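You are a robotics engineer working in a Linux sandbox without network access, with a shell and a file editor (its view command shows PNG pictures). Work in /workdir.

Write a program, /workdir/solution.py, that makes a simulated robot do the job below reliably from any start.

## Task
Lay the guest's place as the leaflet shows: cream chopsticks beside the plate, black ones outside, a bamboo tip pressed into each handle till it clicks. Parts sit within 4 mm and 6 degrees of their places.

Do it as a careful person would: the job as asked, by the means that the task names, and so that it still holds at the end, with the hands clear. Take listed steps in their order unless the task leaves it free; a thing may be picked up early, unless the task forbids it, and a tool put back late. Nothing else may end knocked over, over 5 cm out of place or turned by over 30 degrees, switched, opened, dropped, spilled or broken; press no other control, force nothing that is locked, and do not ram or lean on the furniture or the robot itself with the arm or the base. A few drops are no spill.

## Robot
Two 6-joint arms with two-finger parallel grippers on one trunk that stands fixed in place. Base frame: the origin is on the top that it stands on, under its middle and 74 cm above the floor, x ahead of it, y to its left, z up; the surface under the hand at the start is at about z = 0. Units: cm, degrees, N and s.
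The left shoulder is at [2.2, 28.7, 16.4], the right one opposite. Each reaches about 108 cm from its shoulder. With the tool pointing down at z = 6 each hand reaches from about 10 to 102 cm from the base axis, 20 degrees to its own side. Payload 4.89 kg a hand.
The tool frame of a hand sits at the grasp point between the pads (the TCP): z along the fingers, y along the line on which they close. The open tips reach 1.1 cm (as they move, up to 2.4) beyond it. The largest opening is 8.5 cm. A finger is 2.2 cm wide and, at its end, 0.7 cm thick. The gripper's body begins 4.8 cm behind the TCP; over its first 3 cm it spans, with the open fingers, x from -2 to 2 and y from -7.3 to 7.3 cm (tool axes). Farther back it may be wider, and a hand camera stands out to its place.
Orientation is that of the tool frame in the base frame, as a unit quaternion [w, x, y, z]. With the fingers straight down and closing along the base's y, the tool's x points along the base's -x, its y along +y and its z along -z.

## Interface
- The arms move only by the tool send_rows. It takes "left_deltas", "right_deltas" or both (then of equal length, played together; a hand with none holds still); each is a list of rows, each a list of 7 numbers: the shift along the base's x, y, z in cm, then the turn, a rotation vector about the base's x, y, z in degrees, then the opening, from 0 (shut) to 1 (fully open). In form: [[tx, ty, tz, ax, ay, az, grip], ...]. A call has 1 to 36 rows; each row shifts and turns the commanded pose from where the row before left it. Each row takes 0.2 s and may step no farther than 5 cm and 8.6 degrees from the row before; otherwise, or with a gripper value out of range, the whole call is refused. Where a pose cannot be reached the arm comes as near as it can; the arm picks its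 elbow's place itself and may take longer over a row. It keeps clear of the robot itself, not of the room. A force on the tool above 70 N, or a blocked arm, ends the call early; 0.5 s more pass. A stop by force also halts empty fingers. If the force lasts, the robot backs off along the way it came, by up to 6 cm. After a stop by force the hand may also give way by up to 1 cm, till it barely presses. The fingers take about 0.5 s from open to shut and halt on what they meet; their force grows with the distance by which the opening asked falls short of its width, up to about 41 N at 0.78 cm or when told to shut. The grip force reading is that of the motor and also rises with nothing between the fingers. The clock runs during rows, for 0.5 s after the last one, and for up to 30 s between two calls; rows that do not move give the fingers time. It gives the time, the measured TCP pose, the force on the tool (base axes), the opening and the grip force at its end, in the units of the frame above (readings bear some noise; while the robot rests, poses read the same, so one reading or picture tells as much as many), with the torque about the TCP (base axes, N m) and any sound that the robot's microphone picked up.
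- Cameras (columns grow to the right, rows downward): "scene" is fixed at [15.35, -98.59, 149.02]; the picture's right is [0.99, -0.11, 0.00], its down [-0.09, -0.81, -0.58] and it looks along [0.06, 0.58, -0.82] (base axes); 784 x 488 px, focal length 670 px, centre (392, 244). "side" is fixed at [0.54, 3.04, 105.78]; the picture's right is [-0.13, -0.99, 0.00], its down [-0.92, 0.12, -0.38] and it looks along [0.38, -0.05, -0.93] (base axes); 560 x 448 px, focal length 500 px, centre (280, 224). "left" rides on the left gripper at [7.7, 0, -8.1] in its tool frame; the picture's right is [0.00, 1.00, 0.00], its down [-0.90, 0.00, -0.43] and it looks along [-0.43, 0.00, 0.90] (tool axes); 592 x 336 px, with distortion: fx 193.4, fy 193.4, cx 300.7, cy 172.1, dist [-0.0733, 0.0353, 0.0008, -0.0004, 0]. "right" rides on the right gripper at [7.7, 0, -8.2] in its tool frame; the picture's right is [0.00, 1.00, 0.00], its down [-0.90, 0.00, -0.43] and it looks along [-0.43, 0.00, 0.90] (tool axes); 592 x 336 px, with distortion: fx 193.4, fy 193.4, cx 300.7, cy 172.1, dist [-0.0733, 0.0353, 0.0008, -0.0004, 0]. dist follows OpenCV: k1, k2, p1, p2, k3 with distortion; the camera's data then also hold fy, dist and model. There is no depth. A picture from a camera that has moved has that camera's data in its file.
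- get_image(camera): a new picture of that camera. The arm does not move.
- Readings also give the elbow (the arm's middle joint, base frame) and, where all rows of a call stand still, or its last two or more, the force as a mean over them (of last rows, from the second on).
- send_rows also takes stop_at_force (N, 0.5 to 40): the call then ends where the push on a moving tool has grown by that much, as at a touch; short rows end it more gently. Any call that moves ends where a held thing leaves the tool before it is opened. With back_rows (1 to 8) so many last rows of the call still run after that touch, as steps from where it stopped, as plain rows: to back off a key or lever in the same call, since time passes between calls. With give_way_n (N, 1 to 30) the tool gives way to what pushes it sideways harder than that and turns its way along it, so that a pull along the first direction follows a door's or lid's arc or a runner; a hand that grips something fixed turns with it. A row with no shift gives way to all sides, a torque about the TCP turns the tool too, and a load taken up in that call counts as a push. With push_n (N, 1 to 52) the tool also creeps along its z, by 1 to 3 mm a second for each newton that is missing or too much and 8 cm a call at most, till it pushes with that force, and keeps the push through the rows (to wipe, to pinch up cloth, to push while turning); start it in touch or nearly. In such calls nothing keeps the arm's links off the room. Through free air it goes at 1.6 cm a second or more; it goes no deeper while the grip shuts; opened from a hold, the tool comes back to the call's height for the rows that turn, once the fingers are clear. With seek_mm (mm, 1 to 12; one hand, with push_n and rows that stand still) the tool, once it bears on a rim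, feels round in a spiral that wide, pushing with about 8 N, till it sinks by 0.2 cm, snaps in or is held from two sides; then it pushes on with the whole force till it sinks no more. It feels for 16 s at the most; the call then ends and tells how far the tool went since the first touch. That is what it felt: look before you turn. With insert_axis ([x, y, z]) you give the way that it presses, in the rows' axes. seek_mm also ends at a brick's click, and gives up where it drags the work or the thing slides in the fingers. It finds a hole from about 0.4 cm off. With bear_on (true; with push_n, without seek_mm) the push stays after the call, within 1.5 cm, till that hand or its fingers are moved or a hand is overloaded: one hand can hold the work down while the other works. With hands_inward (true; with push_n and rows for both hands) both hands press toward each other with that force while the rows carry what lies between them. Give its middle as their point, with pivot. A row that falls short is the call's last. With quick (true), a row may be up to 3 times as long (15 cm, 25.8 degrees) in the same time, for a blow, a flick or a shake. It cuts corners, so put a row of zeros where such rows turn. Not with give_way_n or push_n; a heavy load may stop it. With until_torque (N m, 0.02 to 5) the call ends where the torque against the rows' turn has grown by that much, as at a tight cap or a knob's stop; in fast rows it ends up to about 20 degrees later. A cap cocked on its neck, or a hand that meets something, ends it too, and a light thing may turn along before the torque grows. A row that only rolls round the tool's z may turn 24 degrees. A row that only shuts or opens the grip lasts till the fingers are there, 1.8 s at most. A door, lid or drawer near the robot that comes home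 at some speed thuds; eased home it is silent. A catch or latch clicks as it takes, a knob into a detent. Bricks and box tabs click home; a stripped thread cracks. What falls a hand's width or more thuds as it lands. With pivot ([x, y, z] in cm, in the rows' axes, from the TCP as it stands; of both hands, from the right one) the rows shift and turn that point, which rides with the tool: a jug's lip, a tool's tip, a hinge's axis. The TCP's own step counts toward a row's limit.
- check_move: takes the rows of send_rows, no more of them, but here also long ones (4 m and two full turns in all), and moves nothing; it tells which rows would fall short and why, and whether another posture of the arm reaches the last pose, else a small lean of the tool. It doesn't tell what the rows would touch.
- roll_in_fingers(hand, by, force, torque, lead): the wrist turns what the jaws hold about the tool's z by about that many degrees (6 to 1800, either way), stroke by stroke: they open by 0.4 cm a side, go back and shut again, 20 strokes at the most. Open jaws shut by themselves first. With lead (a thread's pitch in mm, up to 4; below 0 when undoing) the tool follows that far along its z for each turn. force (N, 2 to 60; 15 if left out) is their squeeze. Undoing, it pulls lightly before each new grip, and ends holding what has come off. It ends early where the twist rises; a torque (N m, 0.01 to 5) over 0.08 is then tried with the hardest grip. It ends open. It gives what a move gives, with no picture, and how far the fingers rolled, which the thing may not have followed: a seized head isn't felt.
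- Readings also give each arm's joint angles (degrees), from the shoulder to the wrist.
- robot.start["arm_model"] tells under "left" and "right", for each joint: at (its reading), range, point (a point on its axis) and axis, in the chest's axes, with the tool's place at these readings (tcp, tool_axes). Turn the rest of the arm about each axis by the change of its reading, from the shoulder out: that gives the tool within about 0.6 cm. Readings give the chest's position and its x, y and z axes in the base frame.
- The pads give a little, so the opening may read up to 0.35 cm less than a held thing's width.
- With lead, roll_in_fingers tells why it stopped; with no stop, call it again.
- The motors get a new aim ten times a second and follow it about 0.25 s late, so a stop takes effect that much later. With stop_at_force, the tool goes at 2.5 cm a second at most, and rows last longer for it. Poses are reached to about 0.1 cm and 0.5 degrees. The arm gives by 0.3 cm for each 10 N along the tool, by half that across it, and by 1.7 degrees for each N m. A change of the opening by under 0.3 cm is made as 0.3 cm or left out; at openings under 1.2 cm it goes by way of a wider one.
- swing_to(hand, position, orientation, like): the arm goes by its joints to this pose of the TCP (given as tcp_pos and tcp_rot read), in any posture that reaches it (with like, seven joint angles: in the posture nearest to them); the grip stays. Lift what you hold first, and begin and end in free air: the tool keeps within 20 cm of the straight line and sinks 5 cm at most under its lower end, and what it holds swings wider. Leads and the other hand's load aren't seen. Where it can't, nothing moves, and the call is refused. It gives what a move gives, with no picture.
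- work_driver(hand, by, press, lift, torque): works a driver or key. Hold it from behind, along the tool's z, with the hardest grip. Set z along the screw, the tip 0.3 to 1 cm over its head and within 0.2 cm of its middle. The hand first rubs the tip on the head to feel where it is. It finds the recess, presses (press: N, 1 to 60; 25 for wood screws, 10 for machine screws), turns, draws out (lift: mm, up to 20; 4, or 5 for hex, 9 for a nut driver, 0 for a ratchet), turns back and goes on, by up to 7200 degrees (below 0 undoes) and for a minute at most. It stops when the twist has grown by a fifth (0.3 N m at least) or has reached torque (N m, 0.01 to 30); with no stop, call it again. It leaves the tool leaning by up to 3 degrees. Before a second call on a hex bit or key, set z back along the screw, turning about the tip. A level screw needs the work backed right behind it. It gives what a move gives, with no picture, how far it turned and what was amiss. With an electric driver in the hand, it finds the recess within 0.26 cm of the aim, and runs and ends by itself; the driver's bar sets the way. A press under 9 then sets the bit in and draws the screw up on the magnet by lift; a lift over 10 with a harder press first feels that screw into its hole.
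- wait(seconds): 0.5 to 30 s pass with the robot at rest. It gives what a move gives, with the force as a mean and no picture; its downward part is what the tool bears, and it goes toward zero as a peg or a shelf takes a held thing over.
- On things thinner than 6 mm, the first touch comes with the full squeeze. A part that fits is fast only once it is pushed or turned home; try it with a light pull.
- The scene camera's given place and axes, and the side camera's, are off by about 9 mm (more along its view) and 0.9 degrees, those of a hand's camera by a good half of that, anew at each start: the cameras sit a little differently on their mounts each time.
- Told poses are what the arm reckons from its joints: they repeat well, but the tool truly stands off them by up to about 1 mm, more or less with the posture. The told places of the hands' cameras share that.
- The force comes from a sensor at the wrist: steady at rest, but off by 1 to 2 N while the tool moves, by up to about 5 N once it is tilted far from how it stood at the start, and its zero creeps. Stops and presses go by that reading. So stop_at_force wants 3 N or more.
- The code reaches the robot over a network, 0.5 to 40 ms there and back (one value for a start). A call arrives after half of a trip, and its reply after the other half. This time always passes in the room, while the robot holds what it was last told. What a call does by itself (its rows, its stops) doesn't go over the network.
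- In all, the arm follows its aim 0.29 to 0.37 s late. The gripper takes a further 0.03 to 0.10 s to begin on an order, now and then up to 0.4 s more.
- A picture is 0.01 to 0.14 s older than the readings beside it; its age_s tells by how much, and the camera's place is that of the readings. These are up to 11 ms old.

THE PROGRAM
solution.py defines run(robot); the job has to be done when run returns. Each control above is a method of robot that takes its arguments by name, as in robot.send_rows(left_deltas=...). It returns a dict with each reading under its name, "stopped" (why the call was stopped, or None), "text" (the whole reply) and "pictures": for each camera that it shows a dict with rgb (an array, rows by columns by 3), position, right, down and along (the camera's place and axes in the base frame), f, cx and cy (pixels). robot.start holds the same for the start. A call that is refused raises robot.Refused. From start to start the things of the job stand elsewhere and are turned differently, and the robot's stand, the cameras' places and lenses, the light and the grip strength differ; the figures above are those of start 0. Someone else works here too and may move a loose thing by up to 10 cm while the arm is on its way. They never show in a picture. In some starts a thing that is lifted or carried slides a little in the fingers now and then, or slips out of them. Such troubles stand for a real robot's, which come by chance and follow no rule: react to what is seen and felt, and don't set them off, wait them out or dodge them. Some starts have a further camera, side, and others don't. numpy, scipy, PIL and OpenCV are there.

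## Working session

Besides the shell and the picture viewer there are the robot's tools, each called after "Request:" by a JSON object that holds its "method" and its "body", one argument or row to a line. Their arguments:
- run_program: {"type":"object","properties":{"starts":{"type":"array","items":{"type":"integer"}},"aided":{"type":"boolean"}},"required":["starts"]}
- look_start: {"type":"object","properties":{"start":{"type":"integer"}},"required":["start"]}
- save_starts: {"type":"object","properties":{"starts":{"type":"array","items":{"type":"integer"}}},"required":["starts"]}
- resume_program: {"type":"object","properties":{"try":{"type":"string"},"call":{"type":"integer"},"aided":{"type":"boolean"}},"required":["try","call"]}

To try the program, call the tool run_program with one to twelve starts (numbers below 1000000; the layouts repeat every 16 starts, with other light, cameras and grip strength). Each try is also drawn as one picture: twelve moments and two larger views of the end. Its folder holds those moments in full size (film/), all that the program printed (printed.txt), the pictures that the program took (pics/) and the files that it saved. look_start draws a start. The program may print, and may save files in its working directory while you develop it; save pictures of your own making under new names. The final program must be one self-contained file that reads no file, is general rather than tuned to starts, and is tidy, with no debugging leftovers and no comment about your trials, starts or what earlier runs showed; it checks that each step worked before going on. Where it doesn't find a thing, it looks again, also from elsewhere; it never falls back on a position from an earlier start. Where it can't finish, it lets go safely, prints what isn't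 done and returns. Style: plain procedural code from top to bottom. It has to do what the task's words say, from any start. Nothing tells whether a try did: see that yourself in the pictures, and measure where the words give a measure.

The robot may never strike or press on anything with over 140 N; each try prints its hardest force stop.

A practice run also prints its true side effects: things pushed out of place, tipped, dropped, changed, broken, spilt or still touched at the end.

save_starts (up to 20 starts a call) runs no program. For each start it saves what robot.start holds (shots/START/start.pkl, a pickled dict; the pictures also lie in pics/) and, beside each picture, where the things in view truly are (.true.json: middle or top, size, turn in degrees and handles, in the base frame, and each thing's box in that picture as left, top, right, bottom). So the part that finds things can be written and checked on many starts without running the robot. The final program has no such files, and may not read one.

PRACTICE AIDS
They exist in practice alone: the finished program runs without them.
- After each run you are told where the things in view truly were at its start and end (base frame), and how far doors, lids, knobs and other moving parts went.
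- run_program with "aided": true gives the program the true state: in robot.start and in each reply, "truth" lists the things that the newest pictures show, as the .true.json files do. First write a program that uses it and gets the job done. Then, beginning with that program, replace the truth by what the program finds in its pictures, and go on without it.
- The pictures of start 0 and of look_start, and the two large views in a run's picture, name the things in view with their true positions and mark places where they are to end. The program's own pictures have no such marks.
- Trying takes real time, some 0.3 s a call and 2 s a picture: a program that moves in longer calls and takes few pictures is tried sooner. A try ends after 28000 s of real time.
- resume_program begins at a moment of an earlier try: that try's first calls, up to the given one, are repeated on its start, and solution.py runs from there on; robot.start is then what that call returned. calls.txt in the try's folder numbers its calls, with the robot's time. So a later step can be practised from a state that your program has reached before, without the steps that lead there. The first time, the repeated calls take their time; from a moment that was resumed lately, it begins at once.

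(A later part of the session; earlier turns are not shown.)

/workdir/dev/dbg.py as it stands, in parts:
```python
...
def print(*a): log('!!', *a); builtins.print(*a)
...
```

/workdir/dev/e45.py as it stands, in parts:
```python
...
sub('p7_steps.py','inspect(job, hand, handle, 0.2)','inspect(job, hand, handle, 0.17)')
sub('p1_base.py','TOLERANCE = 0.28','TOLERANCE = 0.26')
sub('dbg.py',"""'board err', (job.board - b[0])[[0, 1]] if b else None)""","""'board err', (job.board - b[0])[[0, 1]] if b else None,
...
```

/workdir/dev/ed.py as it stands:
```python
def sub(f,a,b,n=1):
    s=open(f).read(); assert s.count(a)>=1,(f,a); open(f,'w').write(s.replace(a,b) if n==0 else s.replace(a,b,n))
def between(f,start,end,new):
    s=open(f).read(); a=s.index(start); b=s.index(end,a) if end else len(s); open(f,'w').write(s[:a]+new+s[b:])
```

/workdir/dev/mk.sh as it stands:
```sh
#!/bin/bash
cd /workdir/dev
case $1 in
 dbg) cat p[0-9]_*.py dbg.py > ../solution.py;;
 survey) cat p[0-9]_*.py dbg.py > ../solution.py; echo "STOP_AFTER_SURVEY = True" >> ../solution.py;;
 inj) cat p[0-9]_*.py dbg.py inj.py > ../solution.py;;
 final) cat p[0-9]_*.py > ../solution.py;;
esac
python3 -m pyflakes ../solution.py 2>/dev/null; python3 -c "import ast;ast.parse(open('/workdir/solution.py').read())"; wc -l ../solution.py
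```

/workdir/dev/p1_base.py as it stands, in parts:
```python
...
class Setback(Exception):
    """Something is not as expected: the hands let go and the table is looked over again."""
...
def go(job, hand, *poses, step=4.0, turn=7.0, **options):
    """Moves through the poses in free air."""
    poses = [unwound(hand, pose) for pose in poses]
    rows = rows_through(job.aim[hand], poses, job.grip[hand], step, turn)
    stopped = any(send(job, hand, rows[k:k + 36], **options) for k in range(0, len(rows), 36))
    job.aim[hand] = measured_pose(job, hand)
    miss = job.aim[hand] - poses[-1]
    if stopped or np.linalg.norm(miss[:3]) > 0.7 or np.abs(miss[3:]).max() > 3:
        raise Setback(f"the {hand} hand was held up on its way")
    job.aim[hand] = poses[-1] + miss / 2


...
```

Request:
{"method": "run_program", "body": {
  "starts": [208,209,210,211,212,213,214,215]
}}

```text
start 208: the program ran to its end; ended at 644 s after 455 calls; force stops 0; side effects: none; picture: runs/039_start208/film.png
truly, at the start (base frame, cm): lacquer place board middle [30.2, 3.4, 0.7], turned -86.0 degrees; chopstick rest middle [26.2, 43.2, 1.4], turned -93.0 degrees; bone plate middle [43.0, 39.0, 1.7], turned -93.0 degrees; handleless cup middle [30.4, 32.0, 3.1], turned -93.0 degrees; cream chopstick handle middle [25.9, -22.2, 2.2], turned -87.0 degrees; cream chopstick handle middle [26.2, -27.2, 2.2], turned -87.0 degrees; black chopstick handle middle [26.4, -32.2, 2.2], turned -87.0 degrees; black chopstick handle middle [26.7, -37.2, 2.2], turned -87.0 degrees; bamboo tip middle [41.0, -21.5, 2.0], turned -87.0 degrees; bamboo tip middle [41.2, -26.5, 2.0], turned -87.0 degrees; bamboo tip middle [41.5, -31.4, 2.0], turned -87.0 degrees; bamboo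 tip middle [41.7, -36.5, 2.0], turned -87.0 degrees; place setting leaflet middle [58.6, 3.5, 13.3], turned -90.0 degrees; chopstick tray middle [32.2, -29.4, 1.1], turned -87.0 degrees; china tray middle [37.0, 39.4, 0.7], turned -93.0 degrees
truly, at the end (base frame, cm): lacquer place board middle [30.2, 3.4, 0.7], turned -86.0 degrees; chopstick rest middle [36.2, -4.5, 1.9], turned -86.0 degrees; bone plate middle [24.8, 10.9, 2.2], turned -16.0 degrees; handleless cup middle [37.7, 11.8, 3.6], turned -92.0 degrees; cream chopstick handle middle [28.3, -0.5, 2.0], turned -86.0 degrees; cream chopstick handle middle [28.3, -3.1, 2.0], turned -86.0 degrees; black chopstick handle middle [28.7, -6.9, 2.0], turned -86.0 degrees; black chopstick handle middle [28.9, -9.5, 2.0], turned -86.0 degrees; bamboo tip middle [39.3, 0.2, 2.8], turned -85.0 degrees; bamboo tip middle [39.4, -2.3, 2.8], turned -85.0 degrees; bamboo tip middle [39.7, -6.2, 2.8], turned -88.0 degrees; bamboo tip middle [40.0, -8.7, 2.8], turned -84.0 degrees; china tray middle [37.0, 39.4, 0.7], turned -93.0 degrees; red napkin middle [51.5, -83.9, 2.3], its own corners [[47.6, -81.2, 0.1], [51.3, -93.6, 0.1], [55.8, -82.3, 3.9], [54.8, -72.1, 0.4]], 18% lying open; chopstick tray middle [32.2, -29.4, 1.1], turned -87.0 degrees
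The place is laid.

start 209: the program ran to its end; ended at 676 s after 435 calls; force stops 0; side effects: none; picture: runs/039_start209/film.png
truly, at the start (base frame, cm): lacquer place board middle [30.3, -0.5, 0.7], turned -13.0 degrees; chopstick rest middle [28.5, 39.3, 1.4], turned -97.0 degrees; bone plate middle [45.0, 34.1, 1.7], turned -97.0 degrees; handleless cup middle [32.0, 27.8, 3.1], turned -97.0 degrees; cream chopstick handle middle [30.0, -24.7, 2.2], turned -89.0 degrees; cream chopstick handle middle [30.1, -29.7, 2.2], turned -89.0 degrees; black chopstick handle middle [30.3, -34.7, 2.2], turned -89.0 degrees; black chopstick handle middle [30.4, -39.7, 2.2], turned -89.0 degrees; bamboo tip middle [45.1, -24.4, 2.0], turned -88.0 degrees; bamboo tip middle [45.2, -29.4, 2.0], turned -88.0 degrees; bamboo tip middle [45.3, -34.3, 2.0], turned -89.0 degrees; bamboo tip middle [45.5, -39.4, 2.0], turned -88.0 degrees; place setting leaflet middle [64.0, -3.4, 13.3], turned -89.0 degrees; chopstick tray middle [36.1, -32.1, 1.1], turned -89.0 degrees
truly, at the end (base frame, cm): lacquer place board middle [30.3, -0.4, 0.7], turned -12.0 degrees; chopstick rest middle [39.6, 3.2, 1.9], turned -12.0 degrees; bone plate middle [21.6, -3.5, 2.2], turned -46.0 degrees; handleless cup middle [24.4, 9.2, 3.6], turned -106.0 degrees; cream chopstick handle middle [33.5, -3.5, 2.0], turned -13.0 degrees; cream chopstick handle middle [36.0, -4.0, 2.0], turned -12.0 degrees; black chopstick handle middle [39.8, -4.7, 2.0], turned -13.0 degrees; black chopstick handle middle [42.3, -5.3, 2.0], turned -12.0 degrees; bamboo tip middle [35.9, 7.4, 2.7], turned -11.0 degrees; bamboo tip middle [38.5, 6.9, 2.7], turned -11.0 degrees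; bamboo tip middle [42.3, 6.1, 2.8], turned -14.0 degrees; bamboo tip middle [44.7, 5.6, 2.8], turned -11.0 degrees; china tray middle [39.0, 34.8, 0.7], turned -97.0 degrees; chopstick tray middle [36.1, -32.1, 1.1], turned -89.0 degrees
The place is laid.

start 210: the program ran to its end; ended at 681 s after 480 calls; force stops 0; side effects: none; picture: runs/039_start210/film.png
truly, at the start (base frame, cm): lacquer place board middle [37.6, 9.5, 0.7], turned -90.0 degrees; chopstick rest middle [25.4, 44.8, 1.4], turned -88.0 degrees; bone plate middle [42.5, 42.2, 1.7], turned -88.0 degrees; handleless cup middle [30.6, 34.0, 3.1], turned -88.0 degrees; cream chopstick handle middle [30.8, -14.9, 2.2], turned -91.0 degrees; cream chopstick handle middle [30.7, -19.9, 2.2], turned -91.0 degrees; black chopstick handle middle [30.6, -24.9, 2.2], turned -91.0 degrees; black chopstick handle middle [30.5, -29.9, 2.2], turned -91.0 degrees; bamboo tip middle [45.9, -15.3, 2.0], turned -91.0 degrees; bamboo tip middle [45.8, -20.3, 2.0], turned -91.0 degrees; bamboo tip middle [45.7, -25.2, 2.0], turned -91.0 degrees; bamboo tip middle [45.6, -30.3, 2.0], turned -91.0 degrees; place setting leaflet middle [65.3, 10.9, 13.3], turned -93.0 degrees; chopstick tray middle [36.6, -22.6, 1.1], turned -91.0 degrees; china tray middle [36.5, 42.0, 0.7], turned -88.0 degrees
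truly, at the end (base frame, cm): lacquer place board middle [37.6, 9.5, 0.7], turned -90.0 degrees; chopstick rest middle [43.0, 1.2, 1.9], turned -90.0 degrees; bone plate middle [32.7, 17.2, 2.2], turned -114.0 degrees; handleless cup middle [45.7, 17.3, 3.6], turned -90.0 degrees; cream chopstick handle middle [35.4, 5.7, 2.0], turned -90.0 degrees; cream chopstick handle middle [35.5, 3.1, 2.0], turned -90.0 degrees; black chopstick handle middle [35.4, -0.7, 2.0], turned -90.0 degrees; black chopstick handle middle [35.3, -3.3, 2.0], turned -90.0 degrees; bamboo tip middle [46.5, 5.7, 2.8], turned -89.0 degrees; bamboo tip middle [46.6, 3.1, 2.8], turned -89.0 degrees; bamboo tip middle [46.5, -0.7, 2.8], turned -92.0 degrees; bamboo tip middle [46.5, -3.2, 2.8], turned -88.0 degrees; china tray middle [36.5, 42.0, 0.7], turned -88.0 degrees; red napkin middle [56.5, -78.9, 2.3], its own corners [[52.6, -76.2, 0.1], [56.3, -88.6, 0.1], [60.8, -77.3, 3.9], [59.8, -67.1, 0.4]], 18% lying open
The place is laid.

start 211: the program ran to its end; ended at 776 s after 546 calls; force stops 0; side effects: none; picture: runs/039_start211/film.png
truly, at the start (base frame, cm): lacquer place board middle [32.2, 3.7, 0.7], turned -91.0 degrees; chopstick rest middle [24.0, 40.5, 1.4], turned -84.0 degrees; bone plate middle [41.2, 39.0, 1.7], turned -84.0 degrees; handleless cup middle [29.9, 30.0, 3.1], turned -84.0 degrees; cream chopstick handle middle [24.8, -21.7, 2.2], turned -90.0 degrees; cream chopstick handle middle [24.8, -26.7, 2.2], turned -90.0 degrees; black chopstick handle middle [24.9, -31.7, 2.2], turned -90.0 degrees; black chopstick handle middle [24.9, -36.7, 2.2], turned -90.0 degrees; bamboo tip middle [39.9, -21.6, 2.0], turned -89.0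 degrees; bamboo tip middle [39.9, -26.6, 2.0], turned -89.0 degrees; bamboo tip middle [40.0, -31.5, 2.0], turned -90.0 degrees; bamboo tip middle [40.0, -36.6, 2.0], turned -89.0 degrees; place setting leaflet middle [60.8, -0.2, 13.3], turned -89.0 degrees; china tray middle [35.2, 38.4, 0.7], turned -84.0 degrees; chopstick tray middle [30.8, -29.1, 1.1], turned -90.0 degrees
truly, at the end (base frame, cm): lacquer place board middle [32.2, 3.7, 0.7], turned -91.0 degrees; chopstick rest middle [37.6, -4.6, 1.9], turned -91.0 degrees; bone plate middle [27.6, 11.6, 2.2], turned -13.0 degrees; handleless cup middle [40.7, 11.3, 3.6], turned -87.0 degrees; cream chopstick handle middle [29.9, 0.1, 2.0], turned -92.0 degrees; cream chopstick handle middle [29.9, -2.5, 2.0], turned -92.0 degrees; black chopstick handle middle [29.8, -6.3, 2.0], turned -91.0 degrees; black chopstick handle middle [29.7, -9.0, 2.0], turned -91.0 degrees; bamboo tip middle [41.0, -0.2, 2.7], turned -90.0 degrees; bamboo tip middle [41.0, -2.8, 2.8], turned -90.0 degrees; bamboo tip middle [40.9, -6.6, 2.8], turned -93.0 degrees; bamboo tip middle [40.8, -9.2, 2.8], turned -90.0 degrees; china tray middle [35.3, 38.4, 0.7], turned -84.0 degrees; red napkin middle [51.5, -83.9, 2.3], its own corners [[47.6, -81.2, 0.1], [51.3, -93.6, 0.1], [55.8, -82.3, 3.9], [54.8, -72.1, 0.4]], 18% lying open; chopstick tray middle [30.8, -29.1, 1.1], turned -90.0 degrees
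Setback: the right hand was held up on its way.
The place is laid.

start 212: the program ran to its end; ended at 762 s after 560 calls; force stops 0; side effects: none; picture: runs/039_start212/film.png
truly, at the start (base frame, cm): lacquer place board middle [31.0, 4.3, 0.7], turned -92.0 degrees; chopstick rest middle [23.6, 42.5, 1.4], turned -91.0 degrees; bone plate middle [40.6, 39.0, 1.7], turned -91.0 degrees; handleless cup middle [28.2, 31.4, 3.1], turned -91.0 degrees; cream chopstick handle middle [26.3, -20.2, 2.2], turned -92.0 degrees; cream chopstick handle middle [26.2, -25.2, 2.2], turned -92.0 degrees; black chopstick handle middle [26.0, -30.2, 2.2], turned -92.0 degrees; black chopstick handle middle [25.8, -35.2, 2.2], turned -92.0 degrees; bamboo tip middle [41.4, -20.8, 2.0], turned -92.0 degrees; bamboo tip middle [41.3, -25.8, 2.0], turned -92.0 degrees; bamboo tip middle [41.1, -30.7, 2.0], turned -92.0 degrees; bamboo tip middle [40.9, -35.8, 2.0], turned -92.0 degrees; place setting leaflet middle [61.1, -0.6, 13.3], turned -90.0 degrees; china tray middle [34.6, 39.1, 0.7], turned -91.0 degrees; chopstick tray middle [32.0, -27.9, 1.1], turned -92.0 degrees
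truly, at the end (base frame, cm): lacquer place board middle [31.0, 4.3, 0.7], turned -92.0 degrees; chopstick rest middle [36.2, -4.2, 1.9], turned -92.0 degrees; bone plate middle [26.5, 12.2, 2.2], turned -23.0 degrees; handleless cup middle [39.4, 11.6, 3.6], turned -98.0 degrees; cream chopstick handle middle [28.7, 0.8, 2.0], turned -94.0 degrees; cream chopstick handle middle [28.5, -2.0, 2.0], turned -92.0 degrees; black chopstick handle middle [28.3, -5.7, 2.0], turned -93.0 degrees; black chopstick handle middle [28.3, -8.3, 2.0], turned -92.0 degrees; bamboo tip middle [39.8, 0.1, 2.8], turned -92.0 degrees; bamboo tip middle [39.6, -2.4, 2.8], turned -91.0 degrees; bamboo tip middle [39.4, -6.3, 2.7], turned -95.0 degrees; bamboo tip middle [39.4, -8.8, 2.8], turned -91.0 degrees; china tray middle [34.6, 39.1, 0.7], turned -91.0 degrees; red napkin middle [51.5, -83.8, 2.3], its own corners [[47.6, -81.2, 0.1], [51.3, -93.6, 0.1], [55.9, -82.3, 3.9], [54.9, -72.1, 0.4]], 18% lying open
The place is laid.

start 213: the program ran to its end; ended at 633 s after 438 calls; force stops 0; side effects: none; picture: runs/039_start213/film.png
truly, at the start (base frame, cm): lacquer place board middle [33.0, 2.5, 0.7], turned -91.0 degrees; chopstick rest middle [20.5, 37.2, 1.4], turned -87.0 degrees; bone plate middle [37.6, 34.9, 1.7], turned -87.0 degrees; handleless cup middle [25.9, 26.5, 3.1], turned -87.0 degrees; cream chopstick handle middle [27.1, -21.0, 2.2], turned -90.0 degrees; cream chopstick handle middle [27.1, -26.0, 2.2], turned -90.0 degrees; black chopstick handle middle [27.1, -31.0, 2.2], turned -90.0 degrees; black chopstick handle middle [27.1, -36.0, 2.2], turned -90.0 degrees; bamboo tip middle [42.3, -21.0, 2.0], turned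 -90.0 degrees; bamboo tip middle [42.3, -26.0, 2.0], turned -90.0 degrees; bamboo tip middle [42.3, -31.0, 2.0], turned -90.0 degrees; bamboo tip middle [42.3, -36.0, 2.0], turned -90.0 degrees; place setting leaflet middle [61.0, 1.5, 13.3], turned -90.0 degrees; chopstick tray middle [33.1, -28.5, 1.1], turned -90.0 degrees
truly, at the end (base frame, cm): lacquer place board middle [32.9, 2.7, 0.7], turned -90.0 degrees; chopstick rest middle [38.4, -5.5, 1.9], turned -90.0 degrees; bone plate middle [28.2, 10.5, 2.2], turned -15.0 degrees; handleless cup middle [41.0, 10.4, 3.6], turned -84.0 degrees; cream chopstick handle middle [30.7, -1.0, 2.0], turned -91.0 degrees; cream chopstick handle middle [30.8, -3.6, 2.0], turned -90.0 degrees; black chopstick handle middle [30.7, -7.4, 2.0], turned -91.0 degrees; black chopstick handle middle [30.7, -10.0, 2.0], turned -90.0 degrees; bamboo tip middle [41.8, -1.1, 2.8], turned -89.0 degrees; bamboo tip middle [41.9, -3.6, 2.8], turned -88.0 degrees; bamboo tip middle [41.8, -7.5, 2.8], turned -92.0 degrees; bamboo tip middle [41.8, -10.1, 2.8], turned -89.0 degrees; china tray middle [31.6, 34.6, 0.7], turned -87.0 degrees; red napkin middle [51.5, -83.9, 2.3], its own corners [[47.6, -81.2, 0.1], [51.3, -93.6, 0.1], [55.8, -82.3, 3.9], [54.8, -72.1, 0.4]], 18% lying open; chopstick tray middle [33.1, -28.5, 1.1], turned -90.0 degrees
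The place is laid.

start 214: the program ran to its end; ended at 656 s after 438 calls; force stops 0; side effects: none; picture: runs/039_start214/film.png
truly, at the start (base frame, cm): lacquer place board middle [37.2, 3.3, 0.7], turned -94.0 degrees; chopstick rest middle [25.7, 41.5, 1.4], turned -88.0 degrees; bone plate middle [42.8, 39.1, 1.7], turned -88.0 degrees; handleless cup middle [31.0, 30.8, 3.1], turned -88.0 degrees; cream chopstick handle middle [32.1, -21.8, 2.2], turned -90.0 degrees; cream chopstick handle middle [32.1, -26.8, 2.2], turned -90.0 degrees; black chopstick handle middle [32.1, -31.8, 2.2], turned -90.0 degrees; black chopstick handle middle [32.1, -36.8, 2.2], turned -90.0 degrees; bamboo tip middle [47.2, -21.8, 2.0], turned -90.0 degrees; bamboo tip middle [47.2, -26.8, 2.0], turned -90.0 degrees; bamboo tip middle [47.2, -31.7, 2.0], turned -90.0 degrees; bamboo tip middle [47.2, -36.8, 2.0], turned -90.0 degrees; place setting leaflet middle [63.6, 3.5, 13.3], turned -90.0 degrees; chopstick tray middle [38.0, -29.3, 1.1], turned -90.0 degrees; china tray middle [36.8, 38.8, 0.7], turned -88.0 degrees
truly, at the end (base frame, cm): lacquer place board middle [37.2, 3.3, 0.7], turned -94.0 degrees; chopstick rest middle [42.1, -5.4, 1.9], turned -94.0 degrees; bone plate middle [33.1, 11.4, 2.2], turned 59.0 degrees; handleless cup middle [46.0, 10.4, 3.6], turned -86.0 degrees; cream chopstick handle middle [34.8, -0.2, 2.0], turned -95.0 degrees; cream chopstick handle middle [34.5, -2.9, 2.0], turned -95.0 degrees; black chopstick handle middle [34.2, -6.7, 2.0], turned -95.0 degrees; black chopstick handle middle [34.1, -9.3, 2.0], turned -94.0 degrees; bamboo tip middle [45.9, -1.2, 2.8], turned -94.0 degrees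; bamboo tip middle [45.6, -3.8, 2.8], turned -93.0 degrees; bamboo tip middle [45.3, -7.6, 2.7], turned -96.0 degrees; bamboo tip middle [45.2, -10.2, 2.8], turned -93.0 degrees; china tray middle [36.8, 38.8, 0.7], turned -88.0 degrees; red napkin middle [56.5, -83.8, 2.3], its own corners [[52.6, -81.2, 0.1], [56.3, -93.6, 0.1], [60.9, -82.3, 3.9], [59.9, -72.1, 0.4]], 18% lying open; chopstick tray middle [38.0, -29.2, 1.1], turned -90.0 degrees
The place is laid.

start 215: the program ran to its end; ended at 815 s after 536 calls; force stops 0; side effects: none; picture: runs/039_start215/film.png
truly, at the start (base frame, cm): lacquer place board middle [31.0, 9.2, 0.7], turned 169.0 degrees; chopstick rest middle [26.2, 46.3, 1.4], turned -94.0 degrees; bone plate middle [42.9, 41.9, 1.7], turned -94.0 degrees; handleless cup middle [30.2, 35.0, 3.1], turned -94.0 degrees; cream chopstick handle middle [30.1, -16.1, 2.2], turned -87.0 degrees; cream chopstick handle middle [30.4, -21.1, 2.2], turned -87.0 degrees; black chopstick handle middle [30.6, -26.1, 2.2], turned -87.0 degrees; black chopstick handle middle [30.9, -31.1, 2.2], turned -87.0 degrees; bamboo tip middle [45.2, -15.4, 2.0], turned -87.0 degrees; bamboo tip middle [45.5, -20.4, 2.0], turned -87.0 degrees; bamboo tip middle [45.7, -25.3, 2.0], turned -87.0 degrees; bamboo tip middle [46.0, -30.4, 2.0], turned -87.0 degrees; place setting leaflet middle [65.6, 11.0, 13.3], turned -94.0 degrees; china tray middle [36.9, 42.3, 0.7], turned -94.0 degrees; chopstick tray middle [36.4, -23.3, 1.1], turned -87.0 degrees
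truly, at the end (base frame, cm): lacquer place board middle [31.0, 9.2, 0.7], turned 169.0 degrees; chopstick rest middle [21.8, 5.4, 1.9], turned -12.0 degrees; bone plate middle [39.5, 12.4, 2.2], turned -103.0 degrees; handleless cup middle [37.0, -0.2, 3.6], turned -101.0 degrees; cream chopstick handle middle [27.8, 12.1, 2.0], turned 168.0 degrees; cream chopstick handle middle [25.2, 12.5, 2.0], turned 169.0 degrees; black chopstick handle middle [21.4, 13.4, 2.0], turned 169.0 degrees; black chopstick handle middle [18.8, 13.9, 2.0], turned 169.0 degrees; bamboo tip middle [25.5, 1.2, 2.8], turned 170.0 degrees; bamboo tip middle [23.0, 1.6, 2.8], turned 170.0 degrees; bamboo tip middle [19.3, 2.4, 2.8], turned 168.0 degrees; bamboo tip middle [16.8, 2.9, 2.8], turned 171.0 degrees; china tray middle [36.9, 42.3, 0.7], turned -94.0 degrees; red napkin middle [56.5, -78.9, 2.3], its own corners [[52.6, -76.2, 0.1], [56.3, -88.6, 0.1], [60.8, -77.3, 3.9], [59.8, -67.1, 0.4]], 18% lying open
The place is laid.
```

```bash
cd /workdir/dev; cat > meas.py <<'E'
import numpy as np, sys
# line: start  board x y yaw | rest x y | plate | cup | 4 handles | 4 tips
G=np.array([(8.2,5.47),(-7.76,-4.79),(-7.76,8.18)]+[(u,-2.2) for u in (3.7,6.3,10.1,12.7)]+[(u,8.92) for u in (3.7,6.3,10.1,12.7)])
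for line in sys.stdin:
    a=[float(x) for x in line.replace(',',' ').split()]
    if not a: continue
    b=np.array(a[1:3]); P=np.array(a[4:]).reshape(-1,2)
    def err(y):
        c,s=np.cos(np.radians(y)),np.sin(np.radians(y)); return (P-b)@np.array([[c,-s],[s,c]])-G
    e=np.linalg.norm(err(a[3]),axis=1); w=max(np.linalg.norm(err(a[3]+d),axis=1).max() for d in (-.5,.5))
    print(int(a[0]),'mm',np.round(10*e,1),'max %.1f (%.1f if the rounded board turn is off by 0.5 deg)'%(10*e.max(),10*w))
E
python3 meas.py <<'E'
208 30.2 3.4 -86 36.2 -4.5 24.8 10.9 37.7 11.8 28.3 -0.5 28.3 -3.1 28.7 -6.9 28.9 -9.5 39.3 0.2 39.4 -2.3 39.7 -6.2 40.0 -8.7
209 30.3 -0.4 -12 39.6 3.2 21.6 -3.5 24.4 9.2 33.5 -3.5 36.0 -4.0 39.8 -4.7 42.3 -5.3 35.9 7.4 38.5 6.9 42.3 6.1 44.7 5.6
210 37.6 9.5 -90 43.0 1.2 32.7 17.2 45.7 17.3 35.4 5.7 35.5 3.1 35.4 -0.7 35.3 -3.3 46.5 5.7 46.6 3.1 46.5 -0.7 46.5 -3.2
211 32.2 3.7 -91 37.6 -4.6 27.6 11.6 40.7 11.3 29.9 0.1 29.9 -2.5 29.8 -6.3 29.7 -9.0 41.0 -0.2 41.0 -2.8 40.9 -6.6 40.8 -9.2
212 31.0 4.3 -92 36.2 -4.2 26.5 12.2 39.4 11.6 28.7 0.8 28.5 -2.0 28.3 -5.7 28.3 -8.3 39.8 0.1 39.6 -2.4 39.4 -6.3 39.4 -8.8
213 32.9 2.7 -90 38.4 -5.5 28.2 10.5 41.0 10.4 30.7 -1.0 30.8 -3.6 30.7 -7.4 30.7 -10.0 41.8 -1.1 41.9 -3.6 41.8 -7.5 41.8 -10.1
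214 37.2 3.3 -94 42.1 -5.4 33.1 11.4 46.0 10.4 34.8 -0.2 34.5 -2.9 34.2 -6.7 34.1 -9.3 45.9 -1.2 45.6 -3.8 45.3 -7.6 45.2 -10.2
215 31.0 9.2 169 21.8 5.4 39.5 12.4 37.0 -0.2 27.8 12.1 25.2 12.5 21.4 13.4 18.8 13.9 25.5 1.2 23.0 1.6 19.3 2.4 16.8 2.9
E
cat ../runs/039_start211/printed.txt; grep -n -i "stop\|short\|block" ../runs/039_start211/calls.txt | head -5; head -5 ../runs/039_start211/calls.txt | cut -c1-200
```

```text
208 mm [1.1 1.2 1.5 0.7 1.6 0.7 0.8 1.4 1.4 1.8 0.6] max 1.8 (3.0 if the rounded board turn is off by 0.5 deg)
209 mm [1.5 1.2 0.2 1.8 1.4 0.9 1.1 2.  2.2 2.9 1.5] max 2.9 (4.0 if the rounded board turn is off by 0.5 deg)
210 mm [1.2 1.3 0.9 1.  1.4 1.  1.4 1.  1.3 1.  0.2] max 1.4 (2.3 if the rounded board turn is off by 0.5 deg)
211 mm [0.7 0.8 1.9 0.7 0.6 0.6 0.9 0.7 0.5 0.6 1.1] max 1.9 (2.7 if the rounded board turn is off by 0.5 deg)
212 mm [1.2 0.3 1.8 1.2 1.1 1.5 0.6 1.9 1.3 2.5 1.2] max 2.5 (3.7 if the rounded board turn is off by 0.5 deg)
213 mm [0.3 1.  1.  0.  1.  0.  0.  1.  0.8 1.  1. ] max 1.0 (2.2 if the rounded board turn is off by 0.5 deg)
214 mm [1.4 1.4 1.2 0.6 1.  1.3 0.9 2.  2.  2.2 2.1] max 2.2 (3.3 if the rounded board turn is off by 0.5 deg)
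215 mm [1.1 0.4 1.2 0.4 0.7 1.5 1.9 1.7 1.2 0.9 0.5] max 1.9 (2.6 if the rounded board turn is off by 0.5 deg)
Setback: the right hand was held up on its way.
The place is laid.
1 2.1 s send_rows
2 3.8 s send_rows
3 3.8 s check_move
4 6.2 s send_rows
5 6.3 s check_move
```

View /workdir/runs/039_start211/film.png

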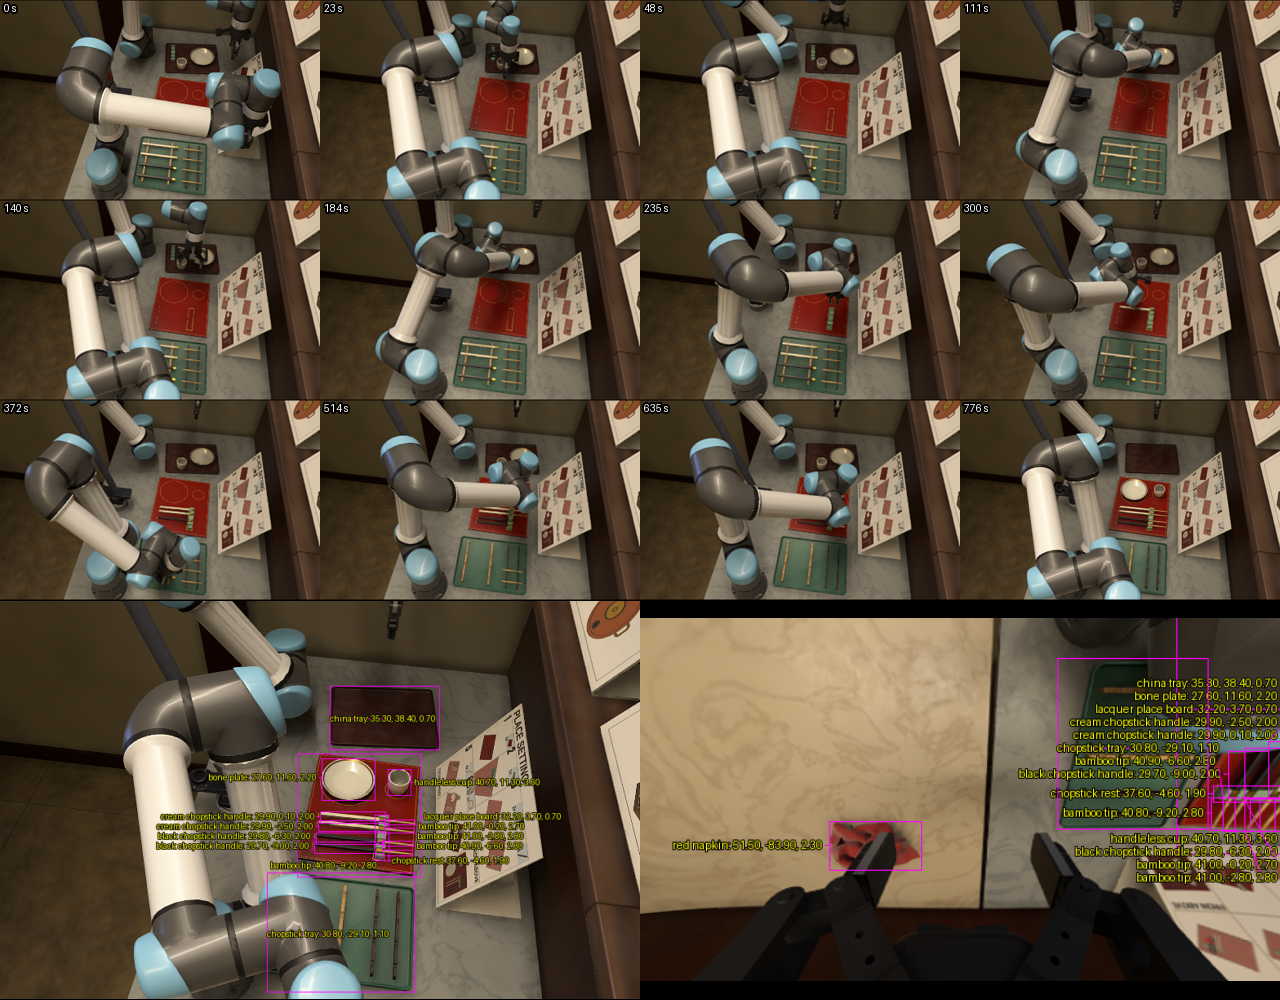

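```bash
cd /workdir/dev; cp ../solution.py bak/final_039.py; awk '$2>95 && $2<128' ../runs/039_start211/calls.txt | tr '\n' ';' | cut -c1-1500; ./mk.sh dbg; cat >> ../solution.py <<'E'
ROUNDS = 1
def join(job, tip): raise Stop
_lay0 = lay
def lay(job, part):
    _lay0(job, part)
    raise Stop
E
```

```text
69 101.5 s check_move;70 104.4 s send_rows;71 105.6 s send_rows;72 105.7 s check_move;73 105.7 s check_move;74 111.2 s send_rows;75 111.2 s get_image;76 112.1 s send_rows;77 116.8 s send_rows;78 117.8 s send_rows;79 119.3 s send_rows;80 121.4 s send_rows;81 121.4 s check_move;82 124.3 s send_rows;83 125.5 s send_rows;84 125.6 s check_move;
1419 ../solution.py
```

Request:
{"method": "run_program", "body": {
  "starts": [211],
  "aided": true
}}

```text
start 211: the program ran to its end; ended at 159 s after 92 calls; force stops 0; side effects: none; picture: runs/040_start211/film.png
truly, at the start (base frame, cm): lacquer place board middle [32.2, 3.7, 0.7], turned -91.0 degrees; chopstick rest middle [24.0, 40.5, 1.4], turned -84.0 degrees; bone plate middle [41.2, 39.0, 1.7], turned -84.0 degrees; handleless cup middle [29.9, 30.0, 3.1], turned -84.0 degrees; cream chopstick handle middle [24.8, -21.7, 2.2], turned -90.0 degrees; cream chopstick handle middle [24.8, -26.7, 2.2], turned -90.0 degrees; black chopstick handle middle [24.9, -31.7, 2.2], turned -90.0 degrees; black chopstick handle middle [24.9, -36.7, 2.2], turned -90.0 degrees; bamboo tip middle [39.9, -21.6, 2.0], turned -89.0 degrees; bamboo tip middle [39.9, -26.6, 2.0], turned -89.0 degrees; bamboo tip middle [40.0, -31.5, 2.0], turned -90.0 degrees; bamboo tip middle [40.0, -36.6, 2.0], turned -89.0 degrees; place setting leaflet middle [60.8, -0.2, 13.3], turned -89.0 degrees; china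 tray middle [35.2, 38.4, 0.7], turned -84.0 degrees; chopstick tray middle [30.8, -29.1, 1.1], turned -90.0 degrees
truly, at the end (base frame, cm): lacquer place board middle [32.1, 3.8, 0.7], turned -92.0 degrees; chopstick rest middle [37.4, -4.6, 1.9], turned -91.0 degrees; bone plate middle [41.2, 39.0, 1.7], turned -84.0 degrees; handleless cup middle [29.9, 30.0, 3.1], turned -84.0 degrees; cream chopstick handle middle [24.8, -21.7, 2.2], turned -90.0 degrees; cream chopstick handle middle [24.8, -26.7, 2.2], turned -90.0 degrees; black chopstick handle middle [24.9, -31.7, 2.2], turned -90.0 degrees; black chopstick handle middle [24.9, -36.7, 2.2], turned -90.0 degrees; bamboo tip middle [39.9, -21.6, 2.0], turned -89.0 degrees; bamboo tip middle [39.9, -26.6, 2.0], turned -89.0 degrees; bamboo tip middle [40.0, -31.5, 2.0], turned -90.0 degrees; bamboo tip middle [40.0, -36.6, 2.0], turned -89.0 degrees; place setting leaflet middle [60.8, -0.2, 13.3], turned -89.0 degrees; chopstick tray middle [30.8, -29.1, 1.1], turned -90.0 degrees; china tray middle [35.2, 38.4, 0.7], turned -84.0 degrees; hot pot leaflet middle [62.9, -12.0, 89.3], turned -90.0 degrees
errors [ 0.08 22.42 19.88 25.9  23.33 21.51 18.91 15.12 12.52 21.45 30.56]
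calls {'send_rows': 40, 'check_move': 28, 'get_image': 24} real 304 cpu 31
```

```bash
cd /workdir/runs; grep -v "stock\|\[v0[01]" 040_start211/log.txt | cut -c1-260 | head -40; awk '$1>=68 && $1<=84' 040_start211/calls.txt | tr '\n' ';'; ls 039_start211/pics | sed -n 15,24p
```

```text
     miss left [] [-0.04  0.04 -0.08 -0.   -0.23  0.  ]
     miss right ['travel', 'park'] [ 0.   -0.06  0.05  0.    0.    0.11]
== survey t 9.2
get_image keys ['stopped', 'text', 'taken', 'truth', 'pictures']
     miss left ['travel', 'calibrate'] [-0.04  0.    0.07  0.16 -0.08 -0.24]
     miss left ['travel', 'calibrate'] [-0.01 -0.08  0.1  -0.11  0.    0.11]
     miss left ['travel', 'calibrate'] [-0.04 -0.1  -0.02 -0.23  0.    0.  ]
     miss left ['travel', 'find_board'] [-0.04  0.05 -0.1   0.11  0.02 -0.11]
     miss left ['travel', 'sweep'] [ 0.04 -0.09 -0.01  0.32  0.03 -0.06]
     miss left ['travel', 'park'] [ 0.06 -0.09  0.04 -0.11  0.    0.11]
     miss right ['travel', 'calibrate'] [-0.12  0.02  0.11 -0.16  0.    0.32]
     miss right ['travel', 'calibrate'] [-0.03  0.07  0.1  -0.11  0.11 -0.23]
     miss right ['travel', 'calibrate'] [-0.07  0.1   0.   -0.11  0.11 -0.11]
     miss right ['travel', 'calibrate'] [-0.04  0.02  0.08  0.16 -0.08  0.08]
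     miss right ['travel', 'sweep'] [-0.06 -0.01 -0.04 -0.07 -0.22  0.16]
   board [ 32.25   3.75   1.   -91.43   0.  ] mount {'left': array([-0.03, -0.36,  1.09,  0.43, -0.36,  0.45]), 'right': array([ 0.05,  0.47, -1.15,  0.12, -0.28,  0.35])} cpu 30 leaf [57.99  3.83 13.19  1.   63.  ]
== lay chopstick rest [23.95 40.48  1.4  95.79  0.  ] t 74.2
     miss left ['travel', 'park'] [ 0.   -0.09  0.03 -0.11  0.    0.23]
   plan ('right', array([ -1.08,   0.  ,   2.32, 180.  ,  25.  ,   0.  ]), 180)
     miss right ['travel', 'take'] [-0.16 -0.15  0.16  0.02 -0.28 -0.39]
  [v020 right take carry lay call 75]
     sight rest moved [ 0.02 -0.03  0.    0.02  0.  ] err [-0.01 -0.02  0.   -0.19  0.  ] clar [1.14]
     miss right ['take', 'carry'] [-0.05 -0.11  0.05  0.18 -0.24  0.07]
     feel right ['take'] asked 4.04 went 3.94 aside [-0.09  0.03  0.02] False [0.7 0.4 0.4]
     miss right ['carry', 'lay'] [ 0.   -0.04 -0.06  0.02  0.51  0.03]
     miss right ['travel', 'carry'] [ 0.1  -0.07  0.01 -0.16  0.22 -0.05]
  [v021 right set_down carry lay call 82]
     sight rest moved [ 0.    0.06  0.   -0.05  0.  ] err [0.04 0.06 0.01 0.39 0.22] clar [1.27]
  >> 129.8 right set_down carry lay : stopped in row 18 (right hand): touch [0.8 0.5 0.5] 2.2
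     feel right ['set_down'] asked 2.69 went 1.57 aside [ 0.04 -0.01 -0.  ] True [0.8 0.5 0.5]
  >> 147.0 right carry lay : the right tool went since the first touch: [-0.21, 0.05, -0.51] [-4.8  0.   7. ] 2.2
     miss right ['release', 'set_down'] [ 0.18  0.   -0.32 -0.38  0.06  0.17]
     miss right ['travel', 'inspect'] [ 0.08 -0.06 -0.06 -0.32 -0.46  0.19]
  [v022 right inspect lay call 91]
     sight rest moved [-0.    0.05  0.    0.03  0.  ] err [-0.04 -0.1   0.    0.2   0.  ] clar [1.39]
     inspect chopstick rest True [ 0.   -0.08] board err [ 0.03 -0.02] true [0.06 0.05]
final chopstick rest [ 0.06  0.05 -0.  ]
final cream handle 1 [21.98 -4.43  0.16]
final cream handle 2 [19.38 -4.43  0.16]
final black handle 3 [25.58 -4.07  0.16]
68 74.2 s get_image;69 100.0 s check_move;70 102.9 s send_rows;71 104.2 s send_rows;72 104.2 s check_move;73 104.3 s check_move;74 109.7 s send_rows;75 109.8 s get_image;76 110.7 s send_rows;77 115.5 s send_rows;78 116.6 s send_rows;79 118.1 s send_rows;80 118.1 s check_move;81 124.6 s send_rows;82 124.6 s get_image;83 125.6 s send_rows;84 129.8 s send_rows;022_left.json
022_left.png
025_left.json
025_left.png
029_left.json
029_left.png
033_left.json
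033_left.png
036_left.json
036_left.png
```

```bash
cd /workdir/dev; grep -rhi "left the tool\|leaves the tool\|slip" ../runs/0[23]*/log.txt | cut -c1-220 | sort | uniq -c | sort -rn | head -8; python3 - <<'E'
from ed import *
sub('p1_base.py','''        raise Setback(f"the {hand} hand was held up on its way")''','''        raise Setback(f"the {hand} hand did not arrive ({job.reply['stopped'] or 'it fell short'})")''')
E
./mk.sh dbg; echo "ROUNDS = 14" >> ../solution.py
```

```text
      3 !! Setback: the tip 2 has slipped.
      3 !! Setback: the plate has slipped.
      3 !! Setback: the chopstick rest has slipped.
      2 !! Setback: the cream handle 1 has slipped.
      2 !! Setback: the black handle 4 has slipped.
      1 !! Setback: the tip 4 has slipped.
      1 !! Setback: the tip 3 has slipped.
      1 !! Setback: the tip 1 has slipped.
1419 ../solution.py
```

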